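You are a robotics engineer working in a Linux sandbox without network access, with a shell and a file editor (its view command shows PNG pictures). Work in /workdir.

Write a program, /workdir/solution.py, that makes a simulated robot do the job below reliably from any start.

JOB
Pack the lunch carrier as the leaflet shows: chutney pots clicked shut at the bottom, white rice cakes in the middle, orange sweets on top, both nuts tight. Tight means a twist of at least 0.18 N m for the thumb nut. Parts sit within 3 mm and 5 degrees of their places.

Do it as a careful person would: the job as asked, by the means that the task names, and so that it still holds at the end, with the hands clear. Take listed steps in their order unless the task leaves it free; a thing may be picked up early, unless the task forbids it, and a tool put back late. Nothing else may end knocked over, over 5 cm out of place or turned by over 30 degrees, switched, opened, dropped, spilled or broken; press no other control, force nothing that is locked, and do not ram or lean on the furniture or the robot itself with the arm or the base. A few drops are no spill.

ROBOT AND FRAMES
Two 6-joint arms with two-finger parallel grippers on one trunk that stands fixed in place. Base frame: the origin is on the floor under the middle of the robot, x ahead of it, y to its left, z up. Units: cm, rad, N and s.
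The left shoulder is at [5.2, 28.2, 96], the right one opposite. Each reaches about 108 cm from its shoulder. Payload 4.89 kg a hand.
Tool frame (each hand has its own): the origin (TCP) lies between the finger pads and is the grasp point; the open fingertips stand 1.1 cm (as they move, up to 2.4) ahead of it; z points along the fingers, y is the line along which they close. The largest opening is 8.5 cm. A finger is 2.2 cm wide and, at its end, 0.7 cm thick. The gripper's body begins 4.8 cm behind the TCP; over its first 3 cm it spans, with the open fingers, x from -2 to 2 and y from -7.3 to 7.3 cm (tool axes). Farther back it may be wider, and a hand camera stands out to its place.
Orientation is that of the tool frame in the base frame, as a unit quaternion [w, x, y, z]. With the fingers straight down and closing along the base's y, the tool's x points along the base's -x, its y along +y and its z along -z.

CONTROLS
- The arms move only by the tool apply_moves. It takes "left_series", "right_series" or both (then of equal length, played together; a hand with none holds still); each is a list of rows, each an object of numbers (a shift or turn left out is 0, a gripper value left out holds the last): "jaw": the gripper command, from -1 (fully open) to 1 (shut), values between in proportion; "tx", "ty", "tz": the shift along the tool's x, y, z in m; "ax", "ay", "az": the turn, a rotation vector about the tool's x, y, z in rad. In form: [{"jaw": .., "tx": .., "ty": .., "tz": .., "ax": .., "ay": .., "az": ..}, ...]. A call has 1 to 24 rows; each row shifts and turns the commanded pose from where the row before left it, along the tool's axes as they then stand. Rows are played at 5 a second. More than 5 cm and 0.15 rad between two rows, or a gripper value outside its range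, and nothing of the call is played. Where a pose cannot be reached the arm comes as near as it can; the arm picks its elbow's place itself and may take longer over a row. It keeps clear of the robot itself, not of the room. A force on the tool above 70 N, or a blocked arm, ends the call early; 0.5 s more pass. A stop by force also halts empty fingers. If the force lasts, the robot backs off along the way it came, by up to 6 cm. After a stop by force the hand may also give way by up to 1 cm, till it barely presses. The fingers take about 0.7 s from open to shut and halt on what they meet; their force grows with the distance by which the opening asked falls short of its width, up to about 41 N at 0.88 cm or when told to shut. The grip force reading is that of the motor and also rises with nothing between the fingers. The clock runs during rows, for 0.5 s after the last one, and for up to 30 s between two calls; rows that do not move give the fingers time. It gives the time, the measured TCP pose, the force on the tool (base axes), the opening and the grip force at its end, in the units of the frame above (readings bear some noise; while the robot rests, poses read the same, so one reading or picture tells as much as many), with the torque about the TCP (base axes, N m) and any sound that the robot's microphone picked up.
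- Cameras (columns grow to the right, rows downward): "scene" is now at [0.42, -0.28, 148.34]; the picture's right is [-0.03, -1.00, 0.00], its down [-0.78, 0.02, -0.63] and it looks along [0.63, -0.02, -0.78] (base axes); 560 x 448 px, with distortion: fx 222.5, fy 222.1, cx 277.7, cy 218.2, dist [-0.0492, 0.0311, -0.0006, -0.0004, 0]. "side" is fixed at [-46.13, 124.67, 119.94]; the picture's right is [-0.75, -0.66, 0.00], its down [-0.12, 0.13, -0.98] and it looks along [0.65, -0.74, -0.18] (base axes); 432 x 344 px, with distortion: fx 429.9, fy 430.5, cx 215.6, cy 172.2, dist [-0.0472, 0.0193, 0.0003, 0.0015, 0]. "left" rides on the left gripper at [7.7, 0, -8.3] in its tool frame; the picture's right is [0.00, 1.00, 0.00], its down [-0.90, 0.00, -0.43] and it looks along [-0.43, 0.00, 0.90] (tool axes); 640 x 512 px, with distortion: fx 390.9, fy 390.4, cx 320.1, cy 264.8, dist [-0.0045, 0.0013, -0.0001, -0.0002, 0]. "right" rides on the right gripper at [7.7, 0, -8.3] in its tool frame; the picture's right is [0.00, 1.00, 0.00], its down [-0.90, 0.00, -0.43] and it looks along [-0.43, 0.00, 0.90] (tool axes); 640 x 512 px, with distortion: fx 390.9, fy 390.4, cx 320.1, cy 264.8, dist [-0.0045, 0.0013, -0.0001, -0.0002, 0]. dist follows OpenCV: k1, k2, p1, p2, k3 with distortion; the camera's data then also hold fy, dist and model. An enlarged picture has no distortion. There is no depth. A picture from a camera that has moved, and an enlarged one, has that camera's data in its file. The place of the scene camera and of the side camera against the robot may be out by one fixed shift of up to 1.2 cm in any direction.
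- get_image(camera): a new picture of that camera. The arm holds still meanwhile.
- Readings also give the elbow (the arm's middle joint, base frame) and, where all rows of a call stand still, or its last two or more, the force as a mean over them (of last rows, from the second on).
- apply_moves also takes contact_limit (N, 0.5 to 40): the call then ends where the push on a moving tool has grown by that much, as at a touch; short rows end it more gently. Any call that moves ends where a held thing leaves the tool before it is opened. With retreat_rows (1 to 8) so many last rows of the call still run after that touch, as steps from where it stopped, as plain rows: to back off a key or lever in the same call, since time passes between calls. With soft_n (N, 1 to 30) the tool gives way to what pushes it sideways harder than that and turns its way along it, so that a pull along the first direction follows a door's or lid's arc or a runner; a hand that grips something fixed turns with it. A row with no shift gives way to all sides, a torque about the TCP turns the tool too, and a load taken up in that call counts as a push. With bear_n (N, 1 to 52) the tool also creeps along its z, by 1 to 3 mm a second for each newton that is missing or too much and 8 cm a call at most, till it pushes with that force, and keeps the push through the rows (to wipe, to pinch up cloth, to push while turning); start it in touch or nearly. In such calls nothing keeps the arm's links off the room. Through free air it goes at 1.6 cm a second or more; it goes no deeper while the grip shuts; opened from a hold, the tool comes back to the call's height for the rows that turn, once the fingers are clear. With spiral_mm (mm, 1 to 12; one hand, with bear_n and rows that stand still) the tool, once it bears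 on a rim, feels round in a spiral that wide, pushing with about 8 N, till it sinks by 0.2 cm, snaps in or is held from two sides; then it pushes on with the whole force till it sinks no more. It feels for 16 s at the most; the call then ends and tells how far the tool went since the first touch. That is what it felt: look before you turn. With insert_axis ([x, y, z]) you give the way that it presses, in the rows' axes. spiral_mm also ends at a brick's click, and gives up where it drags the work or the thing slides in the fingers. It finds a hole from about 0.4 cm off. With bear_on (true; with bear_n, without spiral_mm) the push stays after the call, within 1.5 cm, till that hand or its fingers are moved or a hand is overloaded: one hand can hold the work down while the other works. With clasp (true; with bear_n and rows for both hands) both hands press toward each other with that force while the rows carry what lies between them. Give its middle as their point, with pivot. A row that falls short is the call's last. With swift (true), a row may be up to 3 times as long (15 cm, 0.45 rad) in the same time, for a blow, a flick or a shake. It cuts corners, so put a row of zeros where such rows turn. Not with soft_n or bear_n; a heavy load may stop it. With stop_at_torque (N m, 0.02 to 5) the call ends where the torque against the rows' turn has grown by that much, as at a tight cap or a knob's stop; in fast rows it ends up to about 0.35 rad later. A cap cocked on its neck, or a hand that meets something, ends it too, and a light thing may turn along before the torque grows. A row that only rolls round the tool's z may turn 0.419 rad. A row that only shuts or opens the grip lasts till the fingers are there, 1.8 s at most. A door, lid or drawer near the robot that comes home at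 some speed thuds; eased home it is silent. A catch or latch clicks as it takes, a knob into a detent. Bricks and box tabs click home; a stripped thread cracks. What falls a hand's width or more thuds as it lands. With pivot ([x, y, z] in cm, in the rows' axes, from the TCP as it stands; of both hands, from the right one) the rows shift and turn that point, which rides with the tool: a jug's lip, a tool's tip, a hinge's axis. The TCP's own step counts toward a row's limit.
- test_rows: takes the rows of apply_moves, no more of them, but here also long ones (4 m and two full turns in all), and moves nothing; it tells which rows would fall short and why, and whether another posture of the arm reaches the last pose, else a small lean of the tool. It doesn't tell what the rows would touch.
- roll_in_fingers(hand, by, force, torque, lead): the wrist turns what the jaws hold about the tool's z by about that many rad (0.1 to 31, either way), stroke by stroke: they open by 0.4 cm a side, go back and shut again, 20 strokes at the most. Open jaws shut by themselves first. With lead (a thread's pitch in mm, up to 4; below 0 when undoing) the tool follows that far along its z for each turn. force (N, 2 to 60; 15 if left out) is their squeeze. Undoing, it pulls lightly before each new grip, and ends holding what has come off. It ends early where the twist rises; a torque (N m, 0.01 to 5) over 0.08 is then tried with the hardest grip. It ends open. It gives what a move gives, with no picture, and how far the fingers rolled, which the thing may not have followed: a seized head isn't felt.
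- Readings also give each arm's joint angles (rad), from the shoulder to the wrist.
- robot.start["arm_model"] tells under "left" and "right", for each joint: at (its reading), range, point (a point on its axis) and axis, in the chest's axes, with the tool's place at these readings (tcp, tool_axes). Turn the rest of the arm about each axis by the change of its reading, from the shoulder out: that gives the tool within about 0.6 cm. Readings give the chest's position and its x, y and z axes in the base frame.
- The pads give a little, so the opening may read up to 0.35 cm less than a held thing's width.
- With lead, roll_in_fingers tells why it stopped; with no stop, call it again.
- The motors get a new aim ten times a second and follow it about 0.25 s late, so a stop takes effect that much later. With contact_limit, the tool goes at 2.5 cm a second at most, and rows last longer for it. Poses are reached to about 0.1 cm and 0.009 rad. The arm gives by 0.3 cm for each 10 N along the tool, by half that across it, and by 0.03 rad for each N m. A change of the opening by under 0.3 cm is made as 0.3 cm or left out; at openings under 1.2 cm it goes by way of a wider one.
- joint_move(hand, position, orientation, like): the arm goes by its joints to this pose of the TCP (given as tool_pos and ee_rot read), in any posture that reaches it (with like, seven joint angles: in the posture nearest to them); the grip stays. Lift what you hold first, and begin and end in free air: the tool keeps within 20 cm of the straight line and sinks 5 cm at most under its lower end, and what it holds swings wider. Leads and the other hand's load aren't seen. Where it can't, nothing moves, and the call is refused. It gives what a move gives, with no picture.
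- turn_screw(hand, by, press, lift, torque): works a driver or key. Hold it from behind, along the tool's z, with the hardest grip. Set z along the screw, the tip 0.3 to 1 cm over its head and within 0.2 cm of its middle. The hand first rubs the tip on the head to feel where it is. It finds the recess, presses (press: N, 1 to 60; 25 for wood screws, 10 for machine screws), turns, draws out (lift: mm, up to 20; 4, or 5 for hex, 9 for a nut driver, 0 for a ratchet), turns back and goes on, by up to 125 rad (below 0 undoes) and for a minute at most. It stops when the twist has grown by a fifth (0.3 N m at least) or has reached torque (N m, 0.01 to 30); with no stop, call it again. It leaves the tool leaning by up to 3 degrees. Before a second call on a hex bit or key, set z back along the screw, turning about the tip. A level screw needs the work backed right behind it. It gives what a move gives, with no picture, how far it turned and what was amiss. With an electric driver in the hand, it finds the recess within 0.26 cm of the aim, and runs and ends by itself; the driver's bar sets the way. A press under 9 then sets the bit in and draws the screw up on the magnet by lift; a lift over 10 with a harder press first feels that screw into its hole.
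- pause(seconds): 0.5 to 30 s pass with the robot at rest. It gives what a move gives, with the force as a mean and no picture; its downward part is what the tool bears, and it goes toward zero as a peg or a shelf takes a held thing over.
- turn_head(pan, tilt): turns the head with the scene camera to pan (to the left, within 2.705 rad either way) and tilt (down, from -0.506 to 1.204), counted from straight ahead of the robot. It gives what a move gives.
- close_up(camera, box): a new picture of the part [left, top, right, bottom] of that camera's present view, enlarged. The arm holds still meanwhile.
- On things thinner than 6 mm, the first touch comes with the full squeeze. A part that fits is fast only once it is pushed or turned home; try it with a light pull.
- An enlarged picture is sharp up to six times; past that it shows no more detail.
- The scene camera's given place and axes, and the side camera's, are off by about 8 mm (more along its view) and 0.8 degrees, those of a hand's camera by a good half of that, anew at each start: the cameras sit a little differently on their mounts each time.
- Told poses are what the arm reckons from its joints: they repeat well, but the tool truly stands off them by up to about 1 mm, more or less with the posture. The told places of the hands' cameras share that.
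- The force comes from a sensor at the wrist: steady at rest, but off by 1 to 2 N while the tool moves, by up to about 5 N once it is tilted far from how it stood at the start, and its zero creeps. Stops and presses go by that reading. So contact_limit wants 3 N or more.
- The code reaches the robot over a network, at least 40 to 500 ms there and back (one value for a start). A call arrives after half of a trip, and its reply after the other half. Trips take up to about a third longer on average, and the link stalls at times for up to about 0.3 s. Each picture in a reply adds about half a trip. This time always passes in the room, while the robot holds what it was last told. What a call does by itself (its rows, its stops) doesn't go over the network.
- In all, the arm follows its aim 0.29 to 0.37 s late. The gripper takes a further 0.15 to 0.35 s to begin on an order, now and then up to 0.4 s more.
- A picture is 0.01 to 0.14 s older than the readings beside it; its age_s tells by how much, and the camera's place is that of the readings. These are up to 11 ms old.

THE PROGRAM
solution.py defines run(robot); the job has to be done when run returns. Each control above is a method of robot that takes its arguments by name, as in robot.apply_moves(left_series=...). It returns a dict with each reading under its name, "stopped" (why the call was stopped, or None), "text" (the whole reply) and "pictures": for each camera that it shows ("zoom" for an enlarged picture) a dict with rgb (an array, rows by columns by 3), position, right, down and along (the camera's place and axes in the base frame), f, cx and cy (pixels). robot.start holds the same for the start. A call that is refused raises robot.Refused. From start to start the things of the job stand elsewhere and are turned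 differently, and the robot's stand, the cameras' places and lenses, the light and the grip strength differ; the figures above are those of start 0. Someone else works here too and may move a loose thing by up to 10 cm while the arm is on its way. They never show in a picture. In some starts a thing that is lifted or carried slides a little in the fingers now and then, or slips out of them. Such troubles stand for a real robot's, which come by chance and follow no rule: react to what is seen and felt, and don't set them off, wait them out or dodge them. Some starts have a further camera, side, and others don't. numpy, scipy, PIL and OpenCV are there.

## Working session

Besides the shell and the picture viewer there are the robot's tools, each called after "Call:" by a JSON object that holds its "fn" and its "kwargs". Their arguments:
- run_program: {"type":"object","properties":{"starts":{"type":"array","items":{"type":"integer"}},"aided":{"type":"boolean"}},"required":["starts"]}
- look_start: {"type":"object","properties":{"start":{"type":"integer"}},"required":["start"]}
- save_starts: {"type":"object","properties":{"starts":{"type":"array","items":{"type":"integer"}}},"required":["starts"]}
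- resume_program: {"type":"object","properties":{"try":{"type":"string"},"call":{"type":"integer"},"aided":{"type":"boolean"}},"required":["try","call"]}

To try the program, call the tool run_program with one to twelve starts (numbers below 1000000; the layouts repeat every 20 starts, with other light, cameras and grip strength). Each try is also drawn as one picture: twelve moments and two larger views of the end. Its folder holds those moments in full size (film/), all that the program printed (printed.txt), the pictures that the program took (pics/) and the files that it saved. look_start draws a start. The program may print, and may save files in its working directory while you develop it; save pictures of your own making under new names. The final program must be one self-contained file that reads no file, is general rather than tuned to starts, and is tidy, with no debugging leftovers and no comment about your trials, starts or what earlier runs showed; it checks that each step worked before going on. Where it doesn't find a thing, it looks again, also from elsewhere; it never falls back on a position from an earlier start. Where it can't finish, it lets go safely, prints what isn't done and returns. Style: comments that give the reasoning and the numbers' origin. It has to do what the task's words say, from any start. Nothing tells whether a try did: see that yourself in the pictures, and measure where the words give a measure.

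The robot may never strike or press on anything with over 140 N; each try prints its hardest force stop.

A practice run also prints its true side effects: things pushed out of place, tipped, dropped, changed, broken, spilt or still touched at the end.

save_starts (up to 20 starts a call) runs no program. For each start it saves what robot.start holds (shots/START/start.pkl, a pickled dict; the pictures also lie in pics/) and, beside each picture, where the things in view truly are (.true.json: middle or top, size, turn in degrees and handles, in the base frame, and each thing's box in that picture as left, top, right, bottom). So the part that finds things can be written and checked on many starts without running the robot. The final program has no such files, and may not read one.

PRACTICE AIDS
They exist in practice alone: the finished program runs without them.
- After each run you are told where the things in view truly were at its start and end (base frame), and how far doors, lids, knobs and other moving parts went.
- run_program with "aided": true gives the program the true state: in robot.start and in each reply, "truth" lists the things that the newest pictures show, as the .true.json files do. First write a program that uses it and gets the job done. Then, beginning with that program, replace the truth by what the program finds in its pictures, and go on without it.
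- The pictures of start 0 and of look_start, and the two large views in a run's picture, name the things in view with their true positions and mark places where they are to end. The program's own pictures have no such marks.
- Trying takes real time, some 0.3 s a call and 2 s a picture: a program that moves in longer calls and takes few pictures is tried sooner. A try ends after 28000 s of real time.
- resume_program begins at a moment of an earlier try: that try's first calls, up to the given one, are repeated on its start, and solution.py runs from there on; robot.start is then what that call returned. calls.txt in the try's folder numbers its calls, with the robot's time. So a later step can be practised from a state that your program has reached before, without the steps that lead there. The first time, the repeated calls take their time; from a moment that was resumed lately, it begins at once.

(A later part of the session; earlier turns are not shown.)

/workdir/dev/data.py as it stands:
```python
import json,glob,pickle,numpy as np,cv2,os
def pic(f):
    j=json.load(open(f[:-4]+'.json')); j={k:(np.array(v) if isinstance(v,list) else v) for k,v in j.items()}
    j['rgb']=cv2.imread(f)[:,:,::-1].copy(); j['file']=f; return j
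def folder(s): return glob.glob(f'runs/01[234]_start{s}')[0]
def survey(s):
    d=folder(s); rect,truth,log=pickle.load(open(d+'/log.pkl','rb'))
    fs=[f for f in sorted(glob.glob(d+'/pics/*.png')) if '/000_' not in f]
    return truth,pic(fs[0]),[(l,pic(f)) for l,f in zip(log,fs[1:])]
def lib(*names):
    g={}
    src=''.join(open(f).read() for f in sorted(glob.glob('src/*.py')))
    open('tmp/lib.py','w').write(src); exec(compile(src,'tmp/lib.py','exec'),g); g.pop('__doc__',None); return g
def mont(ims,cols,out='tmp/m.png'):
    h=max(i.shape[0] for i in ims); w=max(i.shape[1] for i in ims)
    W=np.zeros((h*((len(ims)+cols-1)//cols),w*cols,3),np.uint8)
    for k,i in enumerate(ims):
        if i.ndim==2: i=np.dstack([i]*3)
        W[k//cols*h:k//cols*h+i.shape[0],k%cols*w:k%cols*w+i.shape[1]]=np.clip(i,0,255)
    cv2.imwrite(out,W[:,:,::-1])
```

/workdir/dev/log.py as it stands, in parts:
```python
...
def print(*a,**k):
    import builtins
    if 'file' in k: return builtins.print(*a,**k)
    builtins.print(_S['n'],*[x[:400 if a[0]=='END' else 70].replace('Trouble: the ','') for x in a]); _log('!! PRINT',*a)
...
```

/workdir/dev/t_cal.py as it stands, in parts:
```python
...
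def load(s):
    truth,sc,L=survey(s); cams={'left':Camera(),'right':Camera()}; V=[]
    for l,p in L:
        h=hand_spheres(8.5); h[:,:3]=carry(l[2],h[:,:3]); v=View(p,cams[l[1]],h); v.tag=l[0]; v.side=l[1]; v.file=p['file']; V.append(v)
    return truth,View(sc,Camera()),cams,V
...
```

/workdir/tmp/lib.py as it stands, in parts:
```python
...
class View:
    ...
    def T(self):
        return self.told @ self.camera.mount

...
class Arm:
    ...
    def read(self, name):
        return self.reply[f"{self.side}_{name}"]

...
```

Call:
{"fn": "run_program", "kwargs": {"starts": [116,117,118,119,120,121,122,123,124,125,126,127]}}

```text
start 116: the program ran to its end; ended at 1596 s after 918 calls; force stops 0; side effects: none; picture: runs/065_start116/film.png
truly, at the start (base frame, cm): carrier frame middle [67.4, -0.1, 81.5], turned -50.0 degrees; lunch tin middle [58.2, -13.3, 76.2], turned -45.0 degrees; lunch tin middle [43.1, 0.9, 76.2], turned 127.0 degrees; lunch tin middle [53.3, 14.0, 76.2], turned -48.0 degrees; carrier lid middle [94.3, -17.2, 75.2], turned -44.0 degrees; carrier handle middle [73.5, 7.6, 76.6], turned -48.0 degrees; chutney pot middle [67.8, -28.1, 75.7], turned -98.0 degrees; rice cake middle [74.6, -30.7, 75.6], turned 139.0 degrees; sweet ball middle [78.9, -37.4, 76.0], turned -38.0 degrees; chutney pot middle [74.9, -16.9, 75.7], turned -8.0 degrees; rice cake middle [79.9, -24.7, 75.6], turned 139.0 degrees; sweet ball middle [88.1, -28.0, 76.0], turned 71.0 degrees; pot lid middle [79.7, -8.7, 74.6], turned 141.0 degrees; thumb nut middle [58.6, 26.1, 74.9], turned -136.0 degrees; pot lid middle [86.3, -3.6, 74.6], turned 151.0 degrees; thumb nut middle [68.9, 28.0, 74.9], turned 171.0 degrees
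truly, at the end (base frame, cm): carrier frame middle [67.5, 0.0, 81.5], turned -50.0 degrees; lunch tin middle [67.6, 0.1, 76.8], turned -50.0 degrees; lunch tin middle [67.4, -0.1, 80.9], turned 130.0 degrees; lunch tin middle [67.5, 0.0, 85.0], turned -50.0 degrees; carrier lid middle [67.6, 0.0, 88.0], turned -50.0 degrees; carrier handle middle [67.6, 0.1, 90.2], turned -50.0 degrees; chutney pot middle [65.3, -1.8, 76.3], turned -17.0 degrees; rice cake middle [65.2, -1.9, 80.3], turned 146.0 degrees; sweet ball middle [65.2, -1.9, 84.8], turned -68.0 degrees; chutney pot middle [69.9, 2.0, 76.3], turned 72.0 degrees; rice cake middle [69.8, 1.9, 80.3], turned 159.0 degrees; sweet ball middle [69.8, 2.0, 84.8], turned 151.0 degrees; pot lid middle [69.8, 2.0, 77.5], turned 161.0 degrees; thumb nut middle [72.3, -5.7, 88.9], turned 147.0 degrees; pot lid middle [65.3, -1.8, 77.4], turned 165.0 degrees; thumb nut middle [62.8, 5.7, 88.9], turned -44.0 degrees
Trouble: the rice cake is not where it was.
The carrier is packed.

start 117: the program ran to its end; ended at 1688 s after 958 calls; force stops 0; side effects: none; picture: runs/065_start117/film.png
truly, at the start (base frame, cm): carrier frame middle [77.1, -3.3, 81.5], turned -49.0 degrees; lunch tin middle [67.1, -15.8, 76.2], turned -54.0 degrees; lunch tin middle [53.0, -0.2, 76.2], turned -47.0 degrees; lunch tin middle [62.3, 11.7, 76.2], turned 139.0 degrees; carrier lid middle [102.6, -20.1, 75.2], turned -34.0 degrees; carrier handle middle [86.7, 4.3, 76.6], turned -40.0 degrees; chutney pot middle [78.7, -27.8, 75.7], turned -110.0 degrees; rice cake middle [83.1, -34.3, 75.6], turned 134.0 degrees; sweet ball middle [88.6, -39.9, 76.0], turned 134.0 degrees; chutney pot middle [83.2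, -23.1, 75.7], turned 134.0 degrees; rice cake middle [88.8, -28.7, 75.6], turned 134.0 degrees; sweet ball middle [95.1, -36.6, 76.0], turned 115.0 degrees; pot lid middle [88.1, -11.9, 74.6], turned 142.0 degrees; thumb nut middle [71.0, 25.7, 74.9], turned 175.0 degrees; pot lid middle [95.5, -6.2, 74.6], turned 138.0 degrees; thumb nut middle [83.1, 26.1, 74.9], turned 79.0 degrees
truly, at the end (base frame, cm): carrier frame middle [77.1, -3.2, 81.5], turned -50.0 degrees; lunch tin middle [77.2, -3.2, 76.8], turned -50.0 degrees; lunch tin middle [77.2, -3.2, 80.9], turned -50.0 degrees; lunch tin middle [77.1, -3.2, 85.0], turned 130.0 degrees; carrier lid middle [77.1, -3.1, 88.0], turned -50.0 degrees; carrier handle middle [77.2, -3.2, 90.2], turned -50.0 degrees; chutney pot middle [79.6, -1.1, 76.3], turned -159.0 degrees; rice cake middle [74.9, -5.0, 80.3], turned 174.0 degrees; sweet ball middle [79.4, -1.3, 84.8], turned -175.0 degrees; chutney pot middle [75.0, -4.9, 76.3], turned -173.0 degrees; rice cake middle [79.5, -1.1, 80.3], turned 168.0 degrees; sweet ball middle [74.8, -5.1, 84.8], turned -156.0 degrees; pot lid middle [79.6, -1.1, 77.4], turned 172.0 degrees; thumb nut middle [81.9, -8.9, 88.9], turned 102.0 degrees; pot lid middle [75.0, -4.9, 77.4], turned 140.0 degrees; thumb nut middle [72.3, 2.4, 88.9], turned 13.0 degrees
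The carrier is packed.

start 118: the program ran to its end; ended at 1432 s after 816 calls; force stops 0; side effects: none; picture: runs/065_start118/film.png
truly, at the start (base frame, cm): carrier frame middle [72.3, -3.8, 81.5], turned -37.0 degrees; lunch tin middle [59.8, -15.4, 76.2], turned -50.0 degrees; lunch tin middle [41.9, -0.5, 76.2], turned -15.0 degrees; lunch tin middle [57.9, 9.1, 76.2], turned -45.0 degrees; carrier lid middle [95.6, -19.4, 75.2], turned -46.0 degrees; carrier handle middle [79.8, 3.4, 76.6], turned -45.0 degrees; chutney pot middle [71.0, -27.5, 75.7], turned 132.0 degrees; rice cake middle [76.4, -33.3, 75.6], turned 132.0 degrees; sweet ball middle [80.4, -40.4, 76.0], turned -32.0 degrees; chutney pot middle [76.9, -22.1, 75.7], turned 132.0 degrees; rice cake middle [82.3, -27.9, 75.6], turned 132.0 degrees; sweet ball middle [88.7, -35.7, 76.0], turned 119.0 degrees; pot lid middle [83.6, -13.4, 74.6], turned 131.0 degrees; thumb nut middle [70.1, 24.0, 74.9], turned -51.0 degrees; pot lid middle [88.8, -8.4, 74.6], turned 131.0 degrees; thumb nut middle [68.5, 16.8, 74.9], turned 159.0 degrees
truly, at the end (base frame, cm): carrier frame middle [72.5, -3.8, 81.5], turned -37.0 degrees; lunch tin middle [72.5, -3.8, 76.8], turned -37.0 degrees; lunch tin middle [72.5, -3.7, 85.0], turned -38.0 degrees; lunch tin middle [72.4, -3.8, 80.9], turned -37.0 degrees; carrier lid middle [72.5, -3.7, 88.0], turned -37.0 degrees; carrier handle middle [72.4, -3.7, 90.2], turned -37.0 degrees; chutney pot middle [74.4, -1.3, 76.3], turned -165.0 degrees; rice cake middle [70.7, -6.0, 80.3], turned -176.0 degrees; sweet ball middle [74.4, -1.3, 84.8], turned -10.0 degrees; chutney pot middle [70.8, -6.0, 76.3], turned -162.0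 degrees; rice cake middle [74.3, -1.3, 80.3], turned 175.0 degrees; sweet ball middle [70.6, -6.1, 84.8], turned -138.0 degrees; pot lid middle [74.4, -1.3, 77.4], turned 174.0 degrees; thumb nut middle [66.6, 0.7, 88.9], turned -128.0 degrees; pot lid middle [70.8, -6.0, 77.4], turned 113.0 degrees; thumb nut middle [78.3, -8.3, 88.9], turned 70.0 degrees
The carrier is packed.

start 119: the program ran to its end; ended at 1664 s after 870 calls; force stops 0; side effects: none; picture: runs/065_start119/film.png
truly, at the start (base frame, cm): carrier frame middle [63.1, -4.1, 81.5], turned -46.0 degrees; lunch tin middle [53.2, -15.5, 76.2], turned -50.0 degrees; lunch tin middle [39.6, -0.7, 76.2], turned -40.0 degrees; lunch tin middle [50.7, 11.6, 76.2], turned -47.0 degrees; carrier lid middle [88.4, -19.0, 75.2], turned -49.0 degrees; carrier handle middle [70.2, 4.1, 76.6], turned -56.0 degrees; chutney pot middle [58.6, -32.2, 75.3], turned -6.0 degrees; rice cake middle [69.4, -32.6, 75.6], turned 132.0 degrees; sweet ball middle [75.4, -40.0, 76.0], turned -114.0 degrees; chutney pot middle [70.0, -21.4, 75.7], turned 132.0 degrees; rice cake middle [75.3, -27.3, 75.6], turned 132.0 degrees; sweet ball middle [82.2, -32.9, 76.0], turned 147.0 degrees; pot lid middle [76.0, -13.1, 74.6], turned 135.0 degrees; thumb nut middle [63.4, 24.2, 74.9], turned 152.0 degrees; pot lid middle [79.2, -6.6, 74.6], turned 157.0 degrees; thumb nut middle [65.3, 17.1, 74.9], turned 164.0 degrees
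truly, at the end (base frame, cm): carrier frame middle [63.1, -4.0, 81.5], turned -47.0 degrees; lunch tin middle [63.2, -3.9, 76.8], turned -47.0 degrees; lunch tin middle [63.0, -3.9, 80.9], turned -47.0 degrees; lunch tin middle [63.1, -3.9, 85.0], turned -47.0 degrees; carrier lid middle [63.1, -3.9, 88.0], turned -47.0 degrees; carrier handle middle [63.1, -4.0, 90.2], turned -47.0 degrees; chutney pot middle [65.3, -1.9, 76.3], turned -3.0 degrees; rice cake middle [60.8, -5.9, 80.3], turned 171.0 degrees; sweet ball middle [65.3, -1.8, 84.8], turned -11.0 degrees; chutney pot middle [60.9, -6.0, 76.3], turned -175.0 degrees; rice cake middle [65.2, -1.9, 80.3], turned 165.0 degrees; sweet ball middle [60.9, -5.9, 84.8], turned -170.0 degrees; pot lid middle [65.3, -1.9, 77.4], turned 148.0 degrees; thumb nut middle [68.2, -9.4, 88.9], turned 97.0 degrees; thumb nut middle [58.1, 1.4, 88.9], turned 131.0 degrees; light switch rocker middle [62.5, 48.4, 119.3], turned to 7.0 degrees (shut -7.0, open 7.0)
truly, parts that move: light switch rocker turns from -7 (shut) to 7 (open) degrees: 7 at the start, 7 to 7 on the way, 7 at the end
Trouble: the handle has slipped out.
The carrier is packed.

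start 120: the program ran to its end; ended at 1459 s after 851 calls; force stops 0; side effects: none; picture: runs/065_start120/film.png
truly, at the start (base frame, cm): carrier frame middle [72.5, -3.2, 81.5], turned -44.0 degrees; lunch tin middle [58.4, -14.7, 76.2], turned 44.0 degrees; lunch tin middle [45.0, -0.1, 76.2], turned -42.0 degrees; lunch tin middle [58.4, 11.1, 76.2], turned -41.0 degrees; carrier lid middle [96.8, -18.9, 75.2], turned -46.0 degrees; carrier handle middle [78.7, 4.2, 76.6], turned -43.0 degrees; chutney pot middle [75.0, -27.2, 75.7], turned -43.0 degrees; rice cake middle [77.8, -32.8, 75.6], turned 138.0 degrees; sweet ball middle [79.2, -43.6, 75.6], turned 32.0 degrees; chutney pot middle [77.4, -21.5, 75.7], turned 138.0 degrees; rice cake middle [83.2, -26.8, 75.6], turned 138.0 degrees; sweet ball middle [90.2, -32.8, 76.0], turned -122.0 degrees; pot lid middle [83.3, -13.0, 74.6], turned 128.0 degrees; thumb nut middle [66.0, 26.7, 74.9], turned -93.0 degrees; pot lid middle [88.9, -7.6, 74.6], turned 161.0 degrees; thumb nut middle [65.8, 18.8, 74.9], turned 71.0 degrees
truly, at the end (base frame, cm): carrier frame middle [72.6, -3.2, 81.5], turned -45.0 degrees; lunch tin middle [72.7, -3.2, 76.8], turned -44.0 degrees; lunch tin middle [72.6, -3.2, 80.9], turned -45.0 degrees; lunch tin middle [72.6, -3.2, 85.0], turned -44.0 degrees; carrier lid middle [72.7, -3.1, 88.0], turned -45.0 degrees; carrier handle middle [72.7, -3.2, 90.2], turned -45.0 degrees; chutney pot middle [70.6, -5.3, 76.3], turned 52.0 degrees; rice cake middle [70.5, -5.2, 80.3], turned 174.0 degrees; sweet ball middle [70.5, -5.3, 84.8], turned 28.0 degrees; chutney pot middle [74.9, -1.1, 76.3], turned -97.0 degrees; rice cake middle [74.8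, -1.0, 80.3], turned 174.0 degrees; sweet ball middle [74.8, -1.0, 84.8], turned -36.0 degrees; pot lid middle [74.9, -1.1, 77.4], turned 163.0 degrees; thumb nut middle [67.3, 2.0, 88.9], turned -177.0 degrees; pot lid middle [70.6, -5.3, 77.5], turned 126.0 degrees; thumb nut middle [77.9, -8.4, 88.9], turned -41.0 degrees
The carrier is packed.

start 121: the program ran to its end; ended at 1413 s after 845 calls; force stops 0; side effects: none; picture: runs/065_start121/film.png
truly, at the start (base frame, cm): carrier frame middle [71.9, -3.5, 81.5], turned -41.0 degrees; lunch tin middle [60.6, -15.0, 76.2], turned -41.0 degrees; lunch tin middle [44.8, 0.5, 76.2], turned -52.0 degrees; lunch tin middle [58.7, 11.0, 76.2], turned -52.0 degrees; carrier lid middle [95.3, -20.3, 75.2], turned -39.0 degrees; carrier handle middle [79.2, 3.6, 76.6], turned -52.0 degrees; chutney pot middle [71.4, -25.2, 75.7], turned 106.0 degrees; rice cake middle [75.9, -33.6, 75.6], turned 130.0 degrees; sweet ball middle [84.0, -37.0, 76.0], turned -160.0 degrees; chutney pot middle [79.0, -21.3, 75.7], turned -166.0 degrees; rice cake middle [82.0, -28.5, 75.6], turned 130.0 degrees; sweet ball middle [93.6, -37.7, 75.6], turned 79.0 degrees; pot lid middle [82.1, -13.1, 74.6], turned 151.0 degrees; thumb nut middle [67.7, 20.3, 74.9], turned -21.0 degrees; pot lid middle [89.3, -7.4, 74.6], turned 137.0 degrees; thumb nut middle [70.3, 14.1, 74.9], turned 79.0 degrees
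truly, at the end (base frame, cm): carrier frame middle [71.9, -3.4, 81.5], turned -41.0 degrees; lunch tin middle [72.0, -3.4, 76.8], turned -41.0 degrees; lunch tin middle [71.9, -3.5, 80.9], turned -41.0 degrees; lunch tin middle [71.9, -3.3, 85.0], turned -41.0 degrees; carrier lid middle [72.0, -3.4, 88.0], turned -41.0 degrees; carrier handle middle [71.9, -3.4, 90.2], turned -41.0 degrees; chutney pot middle [74.1, -1.1, 76.3], turned -157.0 degrees; rice cake middle [73.9, -1.1, 80.3], turned 169.0 degrees; sweet ball middle [73.9, -1.1, 84.8], turned -102.0 degrees; chutney pot middle [70.0, -5.7, 76.3], turned -157.0 degrees; rice cake middle [70.1, -5.8, 80.3], turned 128.0 degrees; sweet ball middle [70.0, -5.5, 84.8], turned 169.0 degrees; pot lid middle [74.1, -1.1, 77.4], turned 110.0 degrees; thumb nut middle [77.5, -8.3, 88.9], turned -55.0 degrees; pot lid middle [70.0, -5.7, 77.4], turned 150.0 degrees; thumb nut middle [66.3, 1.4, 88.9], turned -54.0 degrees
The carrier is packed.

start 122: the program ran to its end; ended at 1534 s after 838 calls; force stops 0; side effects: none; picture: runs/065_start122/film.png
truly, at the start (base frame, cm): carrier frame middle [69.1, 6.7, 81.5], turned -43.0 degrees; lunch tin middle [55.4, -3.5, 76.2], turned 46.0 degrees; lunch tin middle [40.2, 9.8, 76.2], turned -14.0 degrees; lunch tin middle [57.5, 22.5, 76.2], turned -49.0 degrees; carrier lid middle [92.4, -8.2, 75.2], turned -47.0 degrees; carrier handle middle [76.4, 14.1, 76.6], turned -44.0 degrees; chutney pot middle [66.5, -17.6, 75.7], turned 21.0 degrees; rice cake middle [73.9, -22.8, 75.6], turned -38.0 degrees; sweet ball middle [82.9, -24.8, 76.0], turned -148.0 degrees; chutney pot middle [73.3, -12.9, 75.7], turned 140.0 degrees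; rice cake middle [79.4, -18.0, 75.6], turned 140.0 degrees; sweet ball middle [62.5, -23.5, 75.6], turned -16.0 degrees; pot lid middle [79.4, -2.5, 74.6], turned 136.0 degrees; thumb nut middle [73.7, 40.3, 74.9], turned 163.0 degrees; pot lid middle [84.1, 3.4, 74.6], turned 137.0 degrees; thumb nut middle [72.3, 31.3, 74.9], turned 163.0 degrees
truly, at the end (base frame, cm): carrier frame middle [69.1, 6.8, 81.5], turned -43.0 degrees; lunch tin middle [69.2, 6.7, 76.8], turned -43.0 degrees; lunch tin middle [69.1, 6.8, 80.9], turned -43.0 degrees; lunch tin middle [69.1, 6.7, 85.0], turned -44.0 degrees; carrier lid middle [69.2, 6.7, 88.0], turned -43.0 degrees; carrier handle middle [69.1, 6.8, 90.2], turned -43.0 degrees; rice cake middle [71.2, 9.2, 80.3], turned 2.0 degrees; chutney pot middle [71.3, 9.0, 76.3], turned -173.0 degrees; pot lid middle [67.2, 4.7, 77.4], turned -168.0 degrees; thumb nut middle [63.7, 11.8, 88.9], turned 68.0 degrees; thumb nut middle [74.5, 1.7, 88.9], turned -13.0 degrees; light switch rocker middle [66.1, 59.0, 119.3], turned to 7.0 degrees (shut -7.0, open 7.0)
truly, parts that move: light switch rocker turns from -7 (shut) to 7 (open) degrees: 7 at the start, 7 to 7 on the way, 7 at the end
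Trouble: the fingers missed the rice cake.
The carrier is packed.

start 123: the program ran to its end; ended at 1779 s after 879 calls; force stops 0; side effects: none; picture: runs/065_start123/film.png
truly, at the start (base frame, cm): carrier frame middle [66.8, -4.6, 81.5], turned -46.0 degrees; lunch tin middle [53.9, -14.4, 76.2], turned -56.0 degrees; lunch tin middle [38.8, -0.3, 76.2], turned -49.0 degrees; lunch tin middle [49.4, 10.9, 76.2], turned -47.0 degrees; carrier lid middle [90.4, -20.1, 75.2], turned -53.0 degrees; carrier handle middle [71.6, 7.0, 76.6], turned -46.0 degrees; chutney pot middle [64.3, -29.0, 75.7], turned 138.0 degrees; rice cake middle [70.2, -34.3, 75.6], turned 138.0 degrees; sweet ball middle [75.2, -38.6, 76.0], turned -55.0 degrees; chutney pot middle [68.8, -21.2, 75.7], turned 89.0 degrees; rice cake middle [75.5, -28.4, 75.6], turned 138.0 degrees; sweet ball middle [83.8, -33.0, 76.0], turned 82.0 degrees; pot lid middle [77.6, -13.3, 74.6], turned 129.0 degrees; thumb nut middle [65.9, 25.3, 74.9], turned 146.0 degrees; pot lid middle [83.4, -6.6, 74.6], turned 138.0 degrees; thumb nut middle [54.8, 21.7, 74.9], turned 12.0 degrees
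truly, at the end (base frame, cm): carrier frame middle [66.8, -4.5, 81.5], turned -46.0 degrees; lunch tin middle [66.8, -4.4, 76.8], turned -46.0 degrees; lunch tin middle [66.8, -4.4, 80.9], turned -47.0 degrees; lunch tin middle [66.7, -4.4, 85.0], turned -46.0 degrees; carrier lid middle [66.8, -4.3, 88.0], turned -46.0 degrees; carrier handle middle [66.8, -4.4, 90.2], turned -46.0 degrees; chutney pot middle [69.1, -2.2, 76.3], turned -170.0 degrees; rice cake middle [64.6, -6.4, 80.3], turned 171.0 degrees; sweet ball middle [68.9, -2.2, 84.8], turned -2.0 degrees; chutney pot middle [64.7, -6.4, 76.3], turned 82.0 degrees; rice cake middle [68.9, -2.3, 80.3], turned 161.0 degrees; sweet ball middle [64.5, -6.6, 84.8], turned 116.0 degrees; pot lid middle [64.7, -6.4, 77.4], turned 163.0 degrees; thumb nut middle [61.7, 0.9, 88.9], turned -45.0 degrees; pot lid middle [69.1, -2.2, 77.4], turned 142.0 degrees; thumb nut middle [71.9, -9.8, 88.9], turned -51.0 degrees
Trouble: the handle has slipped out.
The carrier is packed.

start 124: the program ran to its end; ended at 1429 s after 830 calls; force stops 0; side effects: none; picture: runs/065_start124/film.png
truly, at the start (base frame, cm): carrier frame middle [65.1, 2.8, 81.5], turned -45.0 degrees; lunch tin middle [53.8, -9.0, 76.2], turned -44.0 degrees; lunch tin middle [40.1, 3.5, 76.2], turned -45.0 degrees; lunch tin middle [52.6, 17.3, 76.2], turned -43.0 degrees; carrier lid middle [90.5, -14.5, 75.2], turned -43.0 degrees; carrier handle middle [74.4, 11.5, 76.6], turned -42.0 degrees; chutney pot middle [65.6, -20.5, 75.7], turned -127.0 degrees; rice cake middle [69.5, -25.6, 75.6], turned 131.0 degrees; sweet ball middle [74.7, -31.5, 76.0], turned 131.0 degrees; chutney pot middle [70.4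, -14.4, 75.7], turned 131.0 degrees; rice cake middle [76.6, -21.8, 75.6], turned 127.0 degrees; sweet ball middle [80.8, -26.3, 76.0], turned 131.0 degrees; pot lid middle [76.5, -4.7, 74.6], turned -26.0 degrees; thumb nut middle [55.7, 32.0, 74.9], turned -56.0 degrees; pot lid middle [81.9, 0.2, 74.6], turned 128.0 degrees; thumb nut middle [63.4, 30.1, 74.9], turned 44.0 degrees
truly, at the end (base frame, cm): carrier frame middle [65.1, 2.9, 81.5], turned -45.0 degrees; lunch tin middle [65.1, 2.9, 76.8], turned -45.0 degrees; lunch tin middle [65.1, 3.0, 80.9], turned -45.0 degrees; lunch tin middle [65.1, 3.0, 85.0], turned -45.0 degrees; carrier lid middle [65.1, 3.0, 88.0], turned -45.0 degrees; carrier handle middle [65.1, 3.0, 90.2], turned -45.0 degrees; chutney pot middle [63.0, 0.9, 76.3], turned -33.0 degrees; rice cake middle [67.2, 5.1, 80.3], turned 175.0 degrees; sweet ball middle [63.0, 0.8, 84.8], turned -175.0 degrees; thumb nut middle [70.3, -2.4, 88.9], turned -130.0 degrees; thumb nut middle [59.8, 8.1, 88.9], turned 7.0 degrees; light switch rocker middle [62.5, 55.5, 119.3], turned to 7.0 degrees (shut -7.0, open 7.0)
truly, parts that move: light switch rocker turns from -7 (shut) to 7 (open) degrees: 7 at the start, 7 to 7 on the way, 7 at the end
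The carrier is packed.

start 125: the program ran to its end; ended at 1546 s after 859 calls; force stops 0; side effects: none; picture: runs/065_start125/film.png
truly, at the start (base frame, cm): carrier frame middle [68.5, 1.7, 81.5], turned -42.0 degrees; lunch tin middle [57.6, -12.9, 76.2], turned -43.0 degrees; lunch tin middle [38.8, 4.9, 76.2], turned 12.0 degrees; lunch tin middle [54.2, 16.8, 76.2], turned 140.0 degrees; carrier lid middle [92.6, -16.3, 75.2], turned -45.0 degrees; carrier handle middle [76.2, 6.9, 76.6], turned -45.0 degrees; chutney pot middle [66.5, -28.5, 75.7], turned -169.0 degrees; rice cake middle [72.9, -31.6, 75.6], turned 132.0 degrees; sweet ball middle [78.2, -37.4, 76.0], turned 132.0 degrees; chutney pot middle [75.1, -18.8, 75.7], turned 80.0 degrees; rice cake middle [78.8, -26.2, 75.6], turned 132.0 degrees; sweet ball middle [85.3, -31.2, 76.0], turned 29.0 degrees; pot lid middle [79.2, -9.8, 74.6], turned 151.0 degrees; thumb nut middle [67.2, 30.8, 74.9], turned -21.0 degrees; pot lid middle [84.0, -4.2, 74.6], turned 122.0 degrees; thumb nut middle [63.0, 26.8, 74.9], turned 117.0 degrees
truly, at the end (base frame, cm): carrier frame middle [68.5, 1.7, 81.5], turned -43.0 degrees; lunch tin middle [68.5, 1.8, 76.8], turned -43.0 degrees; lunch tin middle [68.5, 1.8, 85.0], turned -43.0 degrees; lunch tin middle [68.5, 1.7, 80.9], turned 137.0 degrees; carrier lid middle [68.6, 1.8, 88.0], turned -43.0 degrees; carrier handle middle [68.5, 1.7, 90.2], turned -43.0 degrees; chutney pot middle [70.6, 4.0, 76.3], turned -72.0 degrees; rice cake middle [66.5, -0.4, 80.3], turned 176.0 degrees; sweet ball middle [70.6, 4.0, 84.8], turned -170.0 degrees; chutney pot middle [66.6, -0.3, 76.3], turned 87.0 degrees; rice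 cake middle [70.4, 4.0, 80.3], turned 179.0 degrees; sweet ball middle [66.5, -0.4, 84.8], turned 7.0 degrees; thumb nut middle [63.1, 6.7, 88.9], turned 140.0 degrees; pot lid middle [70.6, 4.0, 77.4], turned 109.0 degrees; thumb nut middle [74.0, -3.3, 88.9], turned 33.0 degrees; light switch rocker middle [66.1, 51.9, 119.3], turned to 7.0 degrees (shut -7.0, open 7.0)
truly, parts that move: light switch rocker turns from -7 (shut) to 7 (open) degrees: 7 at the start, 7 to 7 on the way, 7 at the end
Trouble: the carrier lid has slipped out.
The carrier is packed.

start 126: the program ran to its end; ended at 1552 s after 826 calls; force stops 0; side effects: none; picture: runs/065_start126/film.png
truly, at the start (base frame, cm): carrier frame middle [63.8, -4.0, 81.5], turned -50.0 degrees; lunch tin middle [54.5, -17.8, 76.2], turned -50.0 degrees; lunch tin middle [36.8, -0.2, 76.2], turned -28.0 degrees; lunch tin middle [49.4, 10.4, 76.2], turned -46.0 degrees; carrier lid middle [89.6, -19.5, 75.2], turned -51.0 degrees; carrier handle middle [73.0, 4.1, 76.6], turned -43.0 degrees; chutney pot middle [67.0, -29.2, 75.7], turned 109.0 degrees; rice cake middle [72.0, -34.1, 75.6], turned 135.0 degrees; sweet ball middle [76.5, -39.3, 76.0], turned -2.0 degrees; chutney pot middle [72.2, -22.8, 75.7], turned 135.0 degrees; rice cake middle [77.7, -28.4, 75.6], turned 135.0 degrees; sweet ball middle [83.3, -34.1, 76.0], turned 135.0 degrees; pot lid middle [75.4, -13.1, 74.6], turned 137.0 degrees; thumb nut middle [52.1, 21.7, 74.9], turned 177.0 degrees; pot lid middle [81.2, -7.0, 74.6], turned 36.0 degrees; thumb nut middle [58.9, 19.9, 74.9], turned -156.0 degrees
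truly, at the end (base frame, cm): carrier frame middle [63.8, -3.9, 81.5], turned -50.0 degrees; lunch tin middle [63.8, -3.8, 76.8], turned -50.0 degrees; lunch tin middle [63.8, -4.0, 80.9], turned -51.0 degrees; lunch tin middle [63.8, -3.9, 85.0], turned -50.0 degrees; carrier lid middle [63.8, -3.8, 88.0], turned -50.0 degrees; carrier handle middle [63.9, -3.9, 90.2], turned -51.0 degrees; chutney pot middle [61.6, -5.7, 76.3], turned 149.0 degrees; rice cake middle [61.5, -5.8, 80.3], turned 174.0 degrees; sweet ball middle [66.1, -2.0, 84.8], turned 28.0 degrees; chutney pot middle [66.3, -1.9, 76.3], turned -175.0 degrees; rice cake middle [66.1, -2.0, 80.3], turned 165.0 degrees; sweet ball middle [61.5, -5.7, 84.8], turned -175.0 degrees; thumb nut middle [59.1, 1.7, 88.9], turned 92.0 degrees; pot lid middle [66.3, -1.9, 77.4], turned -5.0 degrees; thumb nut middle [68.5, -9.6, 88.9], turned 141.0 degrees; light switch rocker middle [62.5, 48.4, 119.3], turned to 7.0 degrees (shut -7.0, open 7.0)
truly, parts that move: light switch rocker turns from -7 (shut) to 7 (open) degrees: 7 at the start, 7 to 7 on the way, 7 at the end
The carrier is packed.

start 127: the program ran to its end; ended at 1555 s after 887 calls; force stops 0; side effects: none; picture: runs/065_start127/film.png
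truly, at the start (base frame, cm): carrier frame middle [71.1, -3.8, 81.5], turned -45.0 degrees; lunch tin middle [60.1, -17.1, 76.2], turned -134.0 degrees; lunch tin middle [41.5, -1.6, 76.2], turned 116.0 degrees; lunch tin middle [54.9, 9.0, 76.2], turned -47.0 degrees; carrier lid middle [97.0, -20.5, 75.2], turned -46.0 degrees; carrier handle middle [77.7, 3.5, 76.6], turned -45.0 degrees; chutney pot middle [72.6, -28.8, 75.7], turned 135.0 degrees; rice cake middle [78.2, -34.4, 75.6], turned 135.0 degrees; sweet ball middle [90.9, -35.8, 76.0], turned 8.0 degrees; chutney pot middle [80.3, -21.9, 75.7], turned 153.0 degrees; rice cake middle [83.9, -28.8, 75.6], turned 135.0 degrees; sweet ball middle [72.3, -38.4, 75.6], turned 106.0 degrees; pot lid middle [82.9, -14.3, 74.6], turned 128.0 degrees; thumb nut middle [75.2, 20.8, 74.9], turned 112.0 degrees; pot lid middle [89.1, -8.0, 74.6], turned 147.0 degrees; thumb nut middle [63.0, 17.6, 74.9], turned 109.0 degrees
truly, at the end (base frame, cm): carrier frame middle [71.2, -3.8, 81.5], turned -45.0 degrees; lunch tin middle [71.2, -3.7, 76.8], turned 135.0 degrees; lunch tin middle [71.1, -3.7, 80.9], turned 135.0 degrees; lunch tin middle [71.2, -3.8, 85.0], turned -45.0 degrees; carrier lid middle [71.2, -3.8, 88.0], turned -45.0 degrees; carrier handle middle [71.3, -3.8, 90.2], turned -45.0 degrees; chutney pot middle [73.4, -1.6, 76.3], turned 144.0 degrees; rice cake middle [69.1, -5.8, 80.3], turned 170.0 degrees; chutney pot middle [69.1, -5.8, 76.3], turned 147.0 degrees; rice cake middle [73.2, -1.6, 80.3], turned 170.0 degrees; sweet ball middle [73.3, -1.7, 84.8], turned 111.0 degrees; thumb nut middle [66.0, 1.5, 88.9], turned 79.0 degrees; pot lid middle [69.1, -5.8, 77.4], turned 142.0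 degrees; thumb nut middle [76.4, -9.0, 88.9], turned 1.0 degrees; light switch rocker middle [69.6, 48.4, 119.3], turned to 7.0 degrees (shut -7.0, open 7.0)
truly, parts that move: light switch rocker turns from -7 (shut) to 7 (open) degrees: 7 at the start, 7 to 7 on the way, 7 at the end
Trouble: the chutney pot is not where it was.
The carrier is packed.
```

```bash
cd /workdir && cmp solution.py runs/065_start116/solution.py && cat > tmp/v.py <<'E'
import numpy as np
# start: frame x y yaw | tins, lid, handle | food and pot lids | nuts
D={116:"67.5 0 -50|67.6 .1 67.4 -.1 67.5 0 67.6 0 67.6 .1|65.3 -1.8 65.2 -1.9 65.2 -1.9 69.9 2 69.8 1.9 69.8 2 69.8 2 65.3 -1.8|72.3 -5.7 62.8 5.7",
117:"77.1 -3.2 -50|77.2 -3.2 77.2 -3.2 77.1 -3.2 77.1 -3.1 77.2 -3.2|79.6 -1.1 74.9 -5 79.4 -1.3 75 -4.9 79.5 -1.1 74.8 -5.1 79.6 -1.1 75 -4.9|81.9 -8.9 72.3 2.4",
118:"72.5 -3.8 -37|72.5 -3.8 72.5 -3.7 72.4 -3.8 72.5 -3.7 72.4 -3.7|74.4 -1.3 70.7 -6 74.4 -1.3 70.8 -6 74.3 -1.3 70.6 -6.1 74.4 -1.3 70.8 -6|66.6 .7 78.3 -8.3",
119:"63.1 -4 -47|63.2 -3.9 63 -3.9 63.1 -3.9 63.1 -3.9 63.1 -4|65.3 -1.9 60.8 -5.9 65.3 -1.8 60.9 -6 65.2 -1.9 60.9 -5.9 65.3 -1.9|68.2 -9.4 58.1 1.4",
120:"72.6 -3.2 -45|72.7 -3.2 72.6 -3.2 72.6 -3.2 72.7 -3.1 72.7 -3.2|70.6 -5.3 70.5 -5.2 70.5 -5.3 74.9 -1.1 74.8 -1 74.8 -1 74.9 -1.1 70.6 -5.3|67.3 2 77.9 -8.4",
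121:"71.9 -3.4 -41|72 -3.4 71.9 -3.5 71.9 -3.3 72 -3.4 71.9 -3.4|74.1 -1.1 73.9 -1.1 73.9 -1.1 70 -5.7 70.1 -5.8 70 -5.5 74.1 -1.1 70 -5.7|77.5 -8.3 66.3 1.4",
122:"69.1 6.8 -43|69.2 6.7 69.1 6.8 69.1 6.7 69.2 6.7 69.1 6.8|71.2 9.2 71.3 9 67.2 4.7|63.7 11.8 74.5 1.7",
123:"66.8 -4.5 -46|66.8 -4.4 66.8 -4.4 66.7 -4.4 66.8 -4.3 66.8 -4.4|69.1 -2.2 64.6 -6.4 68.9 -2.2 64.7 -6.4 68.9 -2.3 64.5 -6.6 64.7 -6.4 69.1 -2.2|61.7 .9 71.9 -9.8",
124:"65.1 2.9 -45|65.1 2.9 65.1 3 65.1 3 65.1 3 65.1 3|63 .9 67.2 5.1 63 .8|70.3 -2.4 59.8 8.1",
125:"68.5 1.7 -43|68.5 1.8 68.5 1.8 68.5 1.7 68.6 1.8 68.5 1.7|70.6 4 66.5 -.4 70.6 4 66.6 -.3 70.4 4 66.5 -.4 70.6 4|63.1 6.7 74 -3.3",
126:"63.8 -3.9 -50|63.8 -3.8 63.8 -4 63.8 -3.9 63.8 -3.8 63.9 -3.9|61.6 -5.7 61.5 -5.8 66.1 -2 66.3 -1.9 66.1 -2 61.5 -5.7 66.3 -1.9|59.1 1.7 68.5 -9.6",
127:"71.2 -3.8 -45|71.2 -3.7 71.1 -3.7 71.2 -3.8 71.2 -3.8 71.3 -3.8|73.4 -1.6 69.1 -5.8 69.1 -5.8 73.2 -1.6 73.3 -1.7 69.1 -5.8|66 1.5 76.4 -9"}
for s,t in D.items():
    f,*G=[np.array(x.split(),float) for x in t.split('|')]; o=[]
    for g,places in zip(G,([0],[3j,-3j],[7.4,-7.4])):
        z=(g[::2]+1j*g[1::2]-f[0]-1j*f[1])*np.exp(-1j*np.radians(f[2])); o.append('%d: %.1f'%(len(z),10*np.abs(z[:,None]-places).min(1).max()))
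    print(s,'worst mm  discs',o[0],' contents',o[1],' nuts',o[2])
E
python3 tmp/v.py; cat > tmp/w.py <<'E'
import sys; sys.path.insert(0,'dev')
from data import *
C={119:(63.1,-4),122:(69.1,6.8),124:(65.1,2.9),125:(68.5,1.7),126:(63.8,-3.9),127:(71.2,-3.8)}
for s,c in C.items():
    L=[]
    for f in sorted(glob.glob(f'runs/065_start{s}/pics/*.json')):
        import json; p=json.load(open(f))
        if 'position' in p and np.hypot(*(np.array(p['position'][:2])-c))<1.5 and abs(p['position'][2]-110)<1.5: L.append(os.path.basename(f)[:-5])
    print(s,len(L),*L)
E
python3 tmp/w.py
```

```text
116 worst mm  discs 5: 1.4  contents 8: 1.6  nuts 2: 0.6
117 worst mm  discs 5: 1.0  contents 8: 3.0  nuts 2: 0.8
118 worst mm  discs 5: 1.4  contents 8: 2.2  nuts 2: 1.2
119 worst mm  discs 5: 1.4  contents 7: 1.8  nuts 2: 0.5
120 worst mm  discs 5: 1.4  contents 8: 1.8  nuts 2: 0.7
121 worst mm  discs 5: 1.0  contents 8: 2.3  nuts 2: 0.6
122 worst mm  discs 5: 1.4  contents 3: 2.1  nuts 2: 0.5
123 worst mm  discs 5: 2.0  contents 8: 2.6  nuts 2: 0.9
124 worst mm  discs 5: 1.0  contents 3: 1.2  nuts 2: 0.7
125 worst mm  discs 5: 1.4  contents 7: 2.4  nuts 2: 1.0
126 worst mm  discs 5: 1.0  contents 7: 2.1  nuts 2: 0.9
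127 worst mm  discs 5: 1.4  contents 6: 1.4  nuts 2: 0.7
119 22 089_left 123_right 151_right 179_right 191_right 221_right 232_right 271_right 312_left 344_right 375_left 407_right 432_right 463_left 492_right 521_right 548_right 579_left 605_left 719_left 748_left 864_right
122 8 178_left 190_left 283_left 423_left 540_left 568_left 709_left 827_right
124 7 086_left 282_left 376_left 520_left 549_left 700_left 817_right
125 8 111_left 283_left 405_left 565_left 593_left 710_left 739_left 854_right
126 20 089_left 123_right 154_right 185_right 196_right 227_right 237_right 266_right 318_left 350_right 379_right 411_left 442_right 470_right 499_right 526_left 555_left 671_left 698_left 813_right
127 8 085_right 348_left 465_left 583_left 614_right 732_left 760_left 876_right
```

```bash
cd /workdir && cat > tmp/w2.py <<'E'
import pickle,glob,numpy as np
np.set_printoptions(precision=2,suppress=True,linewidth=200)
R=[]
for f in sorted(glob.glob('runs/06[04]*/ck.pkl')):
    C=pickle.load(open(f,'rb')); row=[]
    def rel(c,a,b):
        P=lambda k:c['parts'][c['placed'][k]][1]
        return P(0)[:3,:2].T@(P(a)-P(b))[:3,3]
    fst=lambda cond:next(c for n,c in sorted(C.items()) if cond(c))
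    try:
        c=fst(lambda c:3 in c['placed'] and 2 in c['placed']); row+=[rel(c,1,0),(rel(c,2,1)+rel(c,3,1))/2]
        c=fst(lambda c:{4,5}<=c['fastened']); row+=[rel(c,1,0),(rel(c,4,1)+rel(c,5,1))/2]
        c=fst(lambda c:8 in c['placed']); row+=[rel(c,6,0),(rel(c,7,6)+rel(c,8,6))/2]
        c=fst(lambda c:11 in c['placed']); row+=[rel(c,9,0),(rel(c,10,9)+rel(c,11,9))/2]
    except Exception as e: continue
    R.append(np.array(row)); 
    if '064' in f: print(f[14:17],np.array(row)[:,1])
R=np.array(R); print('tin1 pots | tin1 caps | tin2 cakes | tin3 sweets'); print('x',R[:,:,0].mean(0),R[:,:,0].std(0)); print('y',R[:,:,1].mean(0),R[:,:,1].std(0))
E
python3 tmp/w2.py; head -30 dev/bias.py | cut -c1-200; ls -d runs/04*0 runs/050* runs/057* 2>/dev/null | tr '\n' ' '
```

```text
104 [ 0.    0.04  0.11  0.03 -0.05  0.09 -0.03 -0.  ]
105 [-0.04  0.01  0.01  0.1  -0.02  0.06 -0.03  0.  ]
106 [-0.04 -0.02  0.01  0.04 -0.02 -0.01  0.03 -0.02]
107 [ 0.02  0.02  0.08  0.03 -0.04  0.07  0.06  0.01]
109 [ 0.07 -0.01  0.12  0.03  0.11 -0.08  0.01  0.04]
110 [ 0.04 -0.    0.05 -0.03 -0.02  0.02  0.02  0.01]
111 [-0.01 -0.07  0.05  0.06  0.04 -0.03 -0.04 -0.02]
113 [0.05 0.01 0.1  0.   0.04 0.04 0.01 0.06]
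115 [-0.06 -0.04  0.    0.03 -0.05  0.07 -0.04 -0.01]
tin1 pots | tin1 caps | tin2 cakes | tin3 sweets
x [-0.01 -0.01  0.01 -0.01  0.01 -0.01  0.02 -0.02] [0.04 0.04 0.04 0.04 0.04 0.03 0.04 0.04]
y [-0.02  0.02  0.03  0.06 -0.02  0.04 -0.01  0.02] [0.04 0.05 0.05 0.04 0.05 0.06 0.04 0.04]
# mean errors in the camera's level frame (x: towards the camera side)
import sys,collections; sys.path.insert(0,'dev')
from fit import *
R=collections.defaultdict(list)
for run in sys.argv[1:]:
    F=fits(run[5:]); held=None
    for f in F:
        if len(f['views'])>1 or f['q']<.6 or (f['by']=='check_hold' and f['freedom'][2]): continue
        j=json.load(open(f['files'][0][:-4]+'.json')); y=np.array(j['right']); x=np.cross(y,(0,0,-1))
        e=terr(Part(KN[f['kind']],f['T']),f['views'][0][4])
        if f['by']=='check_hold': held=(f['n'],f['kind'])
        if np.linalg.norm(e[:3])<.5: R[f['kind'],f['by'][:6]+('+'+held[1] if held and f['n']==held[0]+1 else '')].append((e[:3]@x,e[:3]@y,e[2]))
for k,v in sorted(R.items()): v=np.array(v); print(*k,len(v),v.mean(0),v.std(0)[:2])
runs/040_start30 runs/050_start36 runs/050_start37 runs/050_start38 runs/050_start39 runs/050_start40 runs/050_start45 runs/050_start46 runs/050_start47 runs/050_start48 runs/050_start49 runs/050_start51 runs/050_start55 runs/057_start76 
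```

```bash
cd /workdir && for s in 104 107 113; do grep -A4 "PRESS_SHUT" runs/064_start$s/log.txt | grep contact | cut -c1-130; done; python3 - <<'E'
import pickle,glob,numpy as np,re
np.set_printoptions(precision=2,suppress=True,linewidth=200)
R=[];F=[]
for f in sorted(glob.glob('runs/06[04]*/ck.pkl')+glob.glob('runs/058*/ck.pkl')):
    C=pickle.load(open(f,'rb')); L=open(f[:-6]+'log.txt').read().split('\n')
    P=lambda c,k:c['parts'][c['placed'][k]][1][:2,3]
    fst=lambda cond:next((n,c) for n,c in sorted(C.items()) if cond(c))
    for k in (4,5):
        try:
            n1,b=fst(lambda c:k in c['placed']); a=[c for n,c in sorted(C.items()) if n<n1][-1]; n2,c=fst(lambda c:k in c['fastened'])
            l=[x for x in L if x[:4].strip().isdigit() and n1<int(x[:4])<n2 and "limit': 25" in x][0]; v=[np.array(eval(x)) for x in re.findall(r'\[[^\]]*\]',l)[:2]]
            if 'apply r' not in l: continue
            R.append([P(b,k)-P(a,k-2),P(c,k)-P(a,k-2),P(b,1)-P(a,1),P(c,1)-P(b,1),P(c,0)-P(b,0),v[0][:2]-P(b,k),v[1][:2]])
        except Exception as e: pass
R=np.array(R); print(len(R))
for n,m,s in zip(['cap set - pot','cap shut - pot','tin during set','tin during press','frame during press','tool - cap at the end of press','force'],np.median(R,0),R.std(0)): print(n,m,s)
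E
```

```text
 160  304.7      apply r {'contact_limit': 25} [67.35, 5.13, 80.42] F [-0.5, -0.4, 1.8] Mz 0.02 w 0.0 g 22.2 snap the force on the
 220  398.3      apply r {'contact_limit': 25} [63.07, 0.89, 80.52] F [-0.2, -0.5, 2.9] Mz 0.03 w 0.0 g 22.3  the force on the too
 222  404.6      apply r {'contact_limit': 40} [63.01, 0.84, 80.38] F [-1.1, -0.4, 4.3] Mz 0.01 w 0.0 g 22.4 snap the force on the
 156  305.9      apply r {'contact_limit': 25} [73.37, -1.49, 80.34] F [-1.3, 0.6, 1.6] Mz 0.0 w 0.0 g 33.3 snap the force on the 
 193  371.4      apply r {'contact_limit': 25} [69.13, -5.69, 80.33] F [-0.7, 0.2, 2.5] Mz 0.01 w 0.0 g 32.2 snap the force on the
 159  333.1      apply l {'contact_limit': 25} [70.37, 15.23, 80.37] F [0.5, 0.2, 3.4] Mz -0.01 w 0.0 g 23.0 snap the force on the
 198  407.9      apply r {'contact_limit': 25} [65.66, 11.34, 80.39] F [-0.2, 0.8, 2.9] Mz 0.02 w 0.0 g 22.4 snap the force on the
56
cap set - pot [0.03 0.05] [0.07 0.06]
cap shut - pot [0.04 0.05] [0.07 0.06]
tin during set [ 0. -0.] [0.03 0.03]
tin during press [0.03 0.02] [0.02 0.02]
frame during press [0. 0.] [0.02 0.02]
tool - cap at the end of press [0.07 0.04] [0.04 0.03]
force [-0.3   0.05] [0.61 0.6 ]
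```

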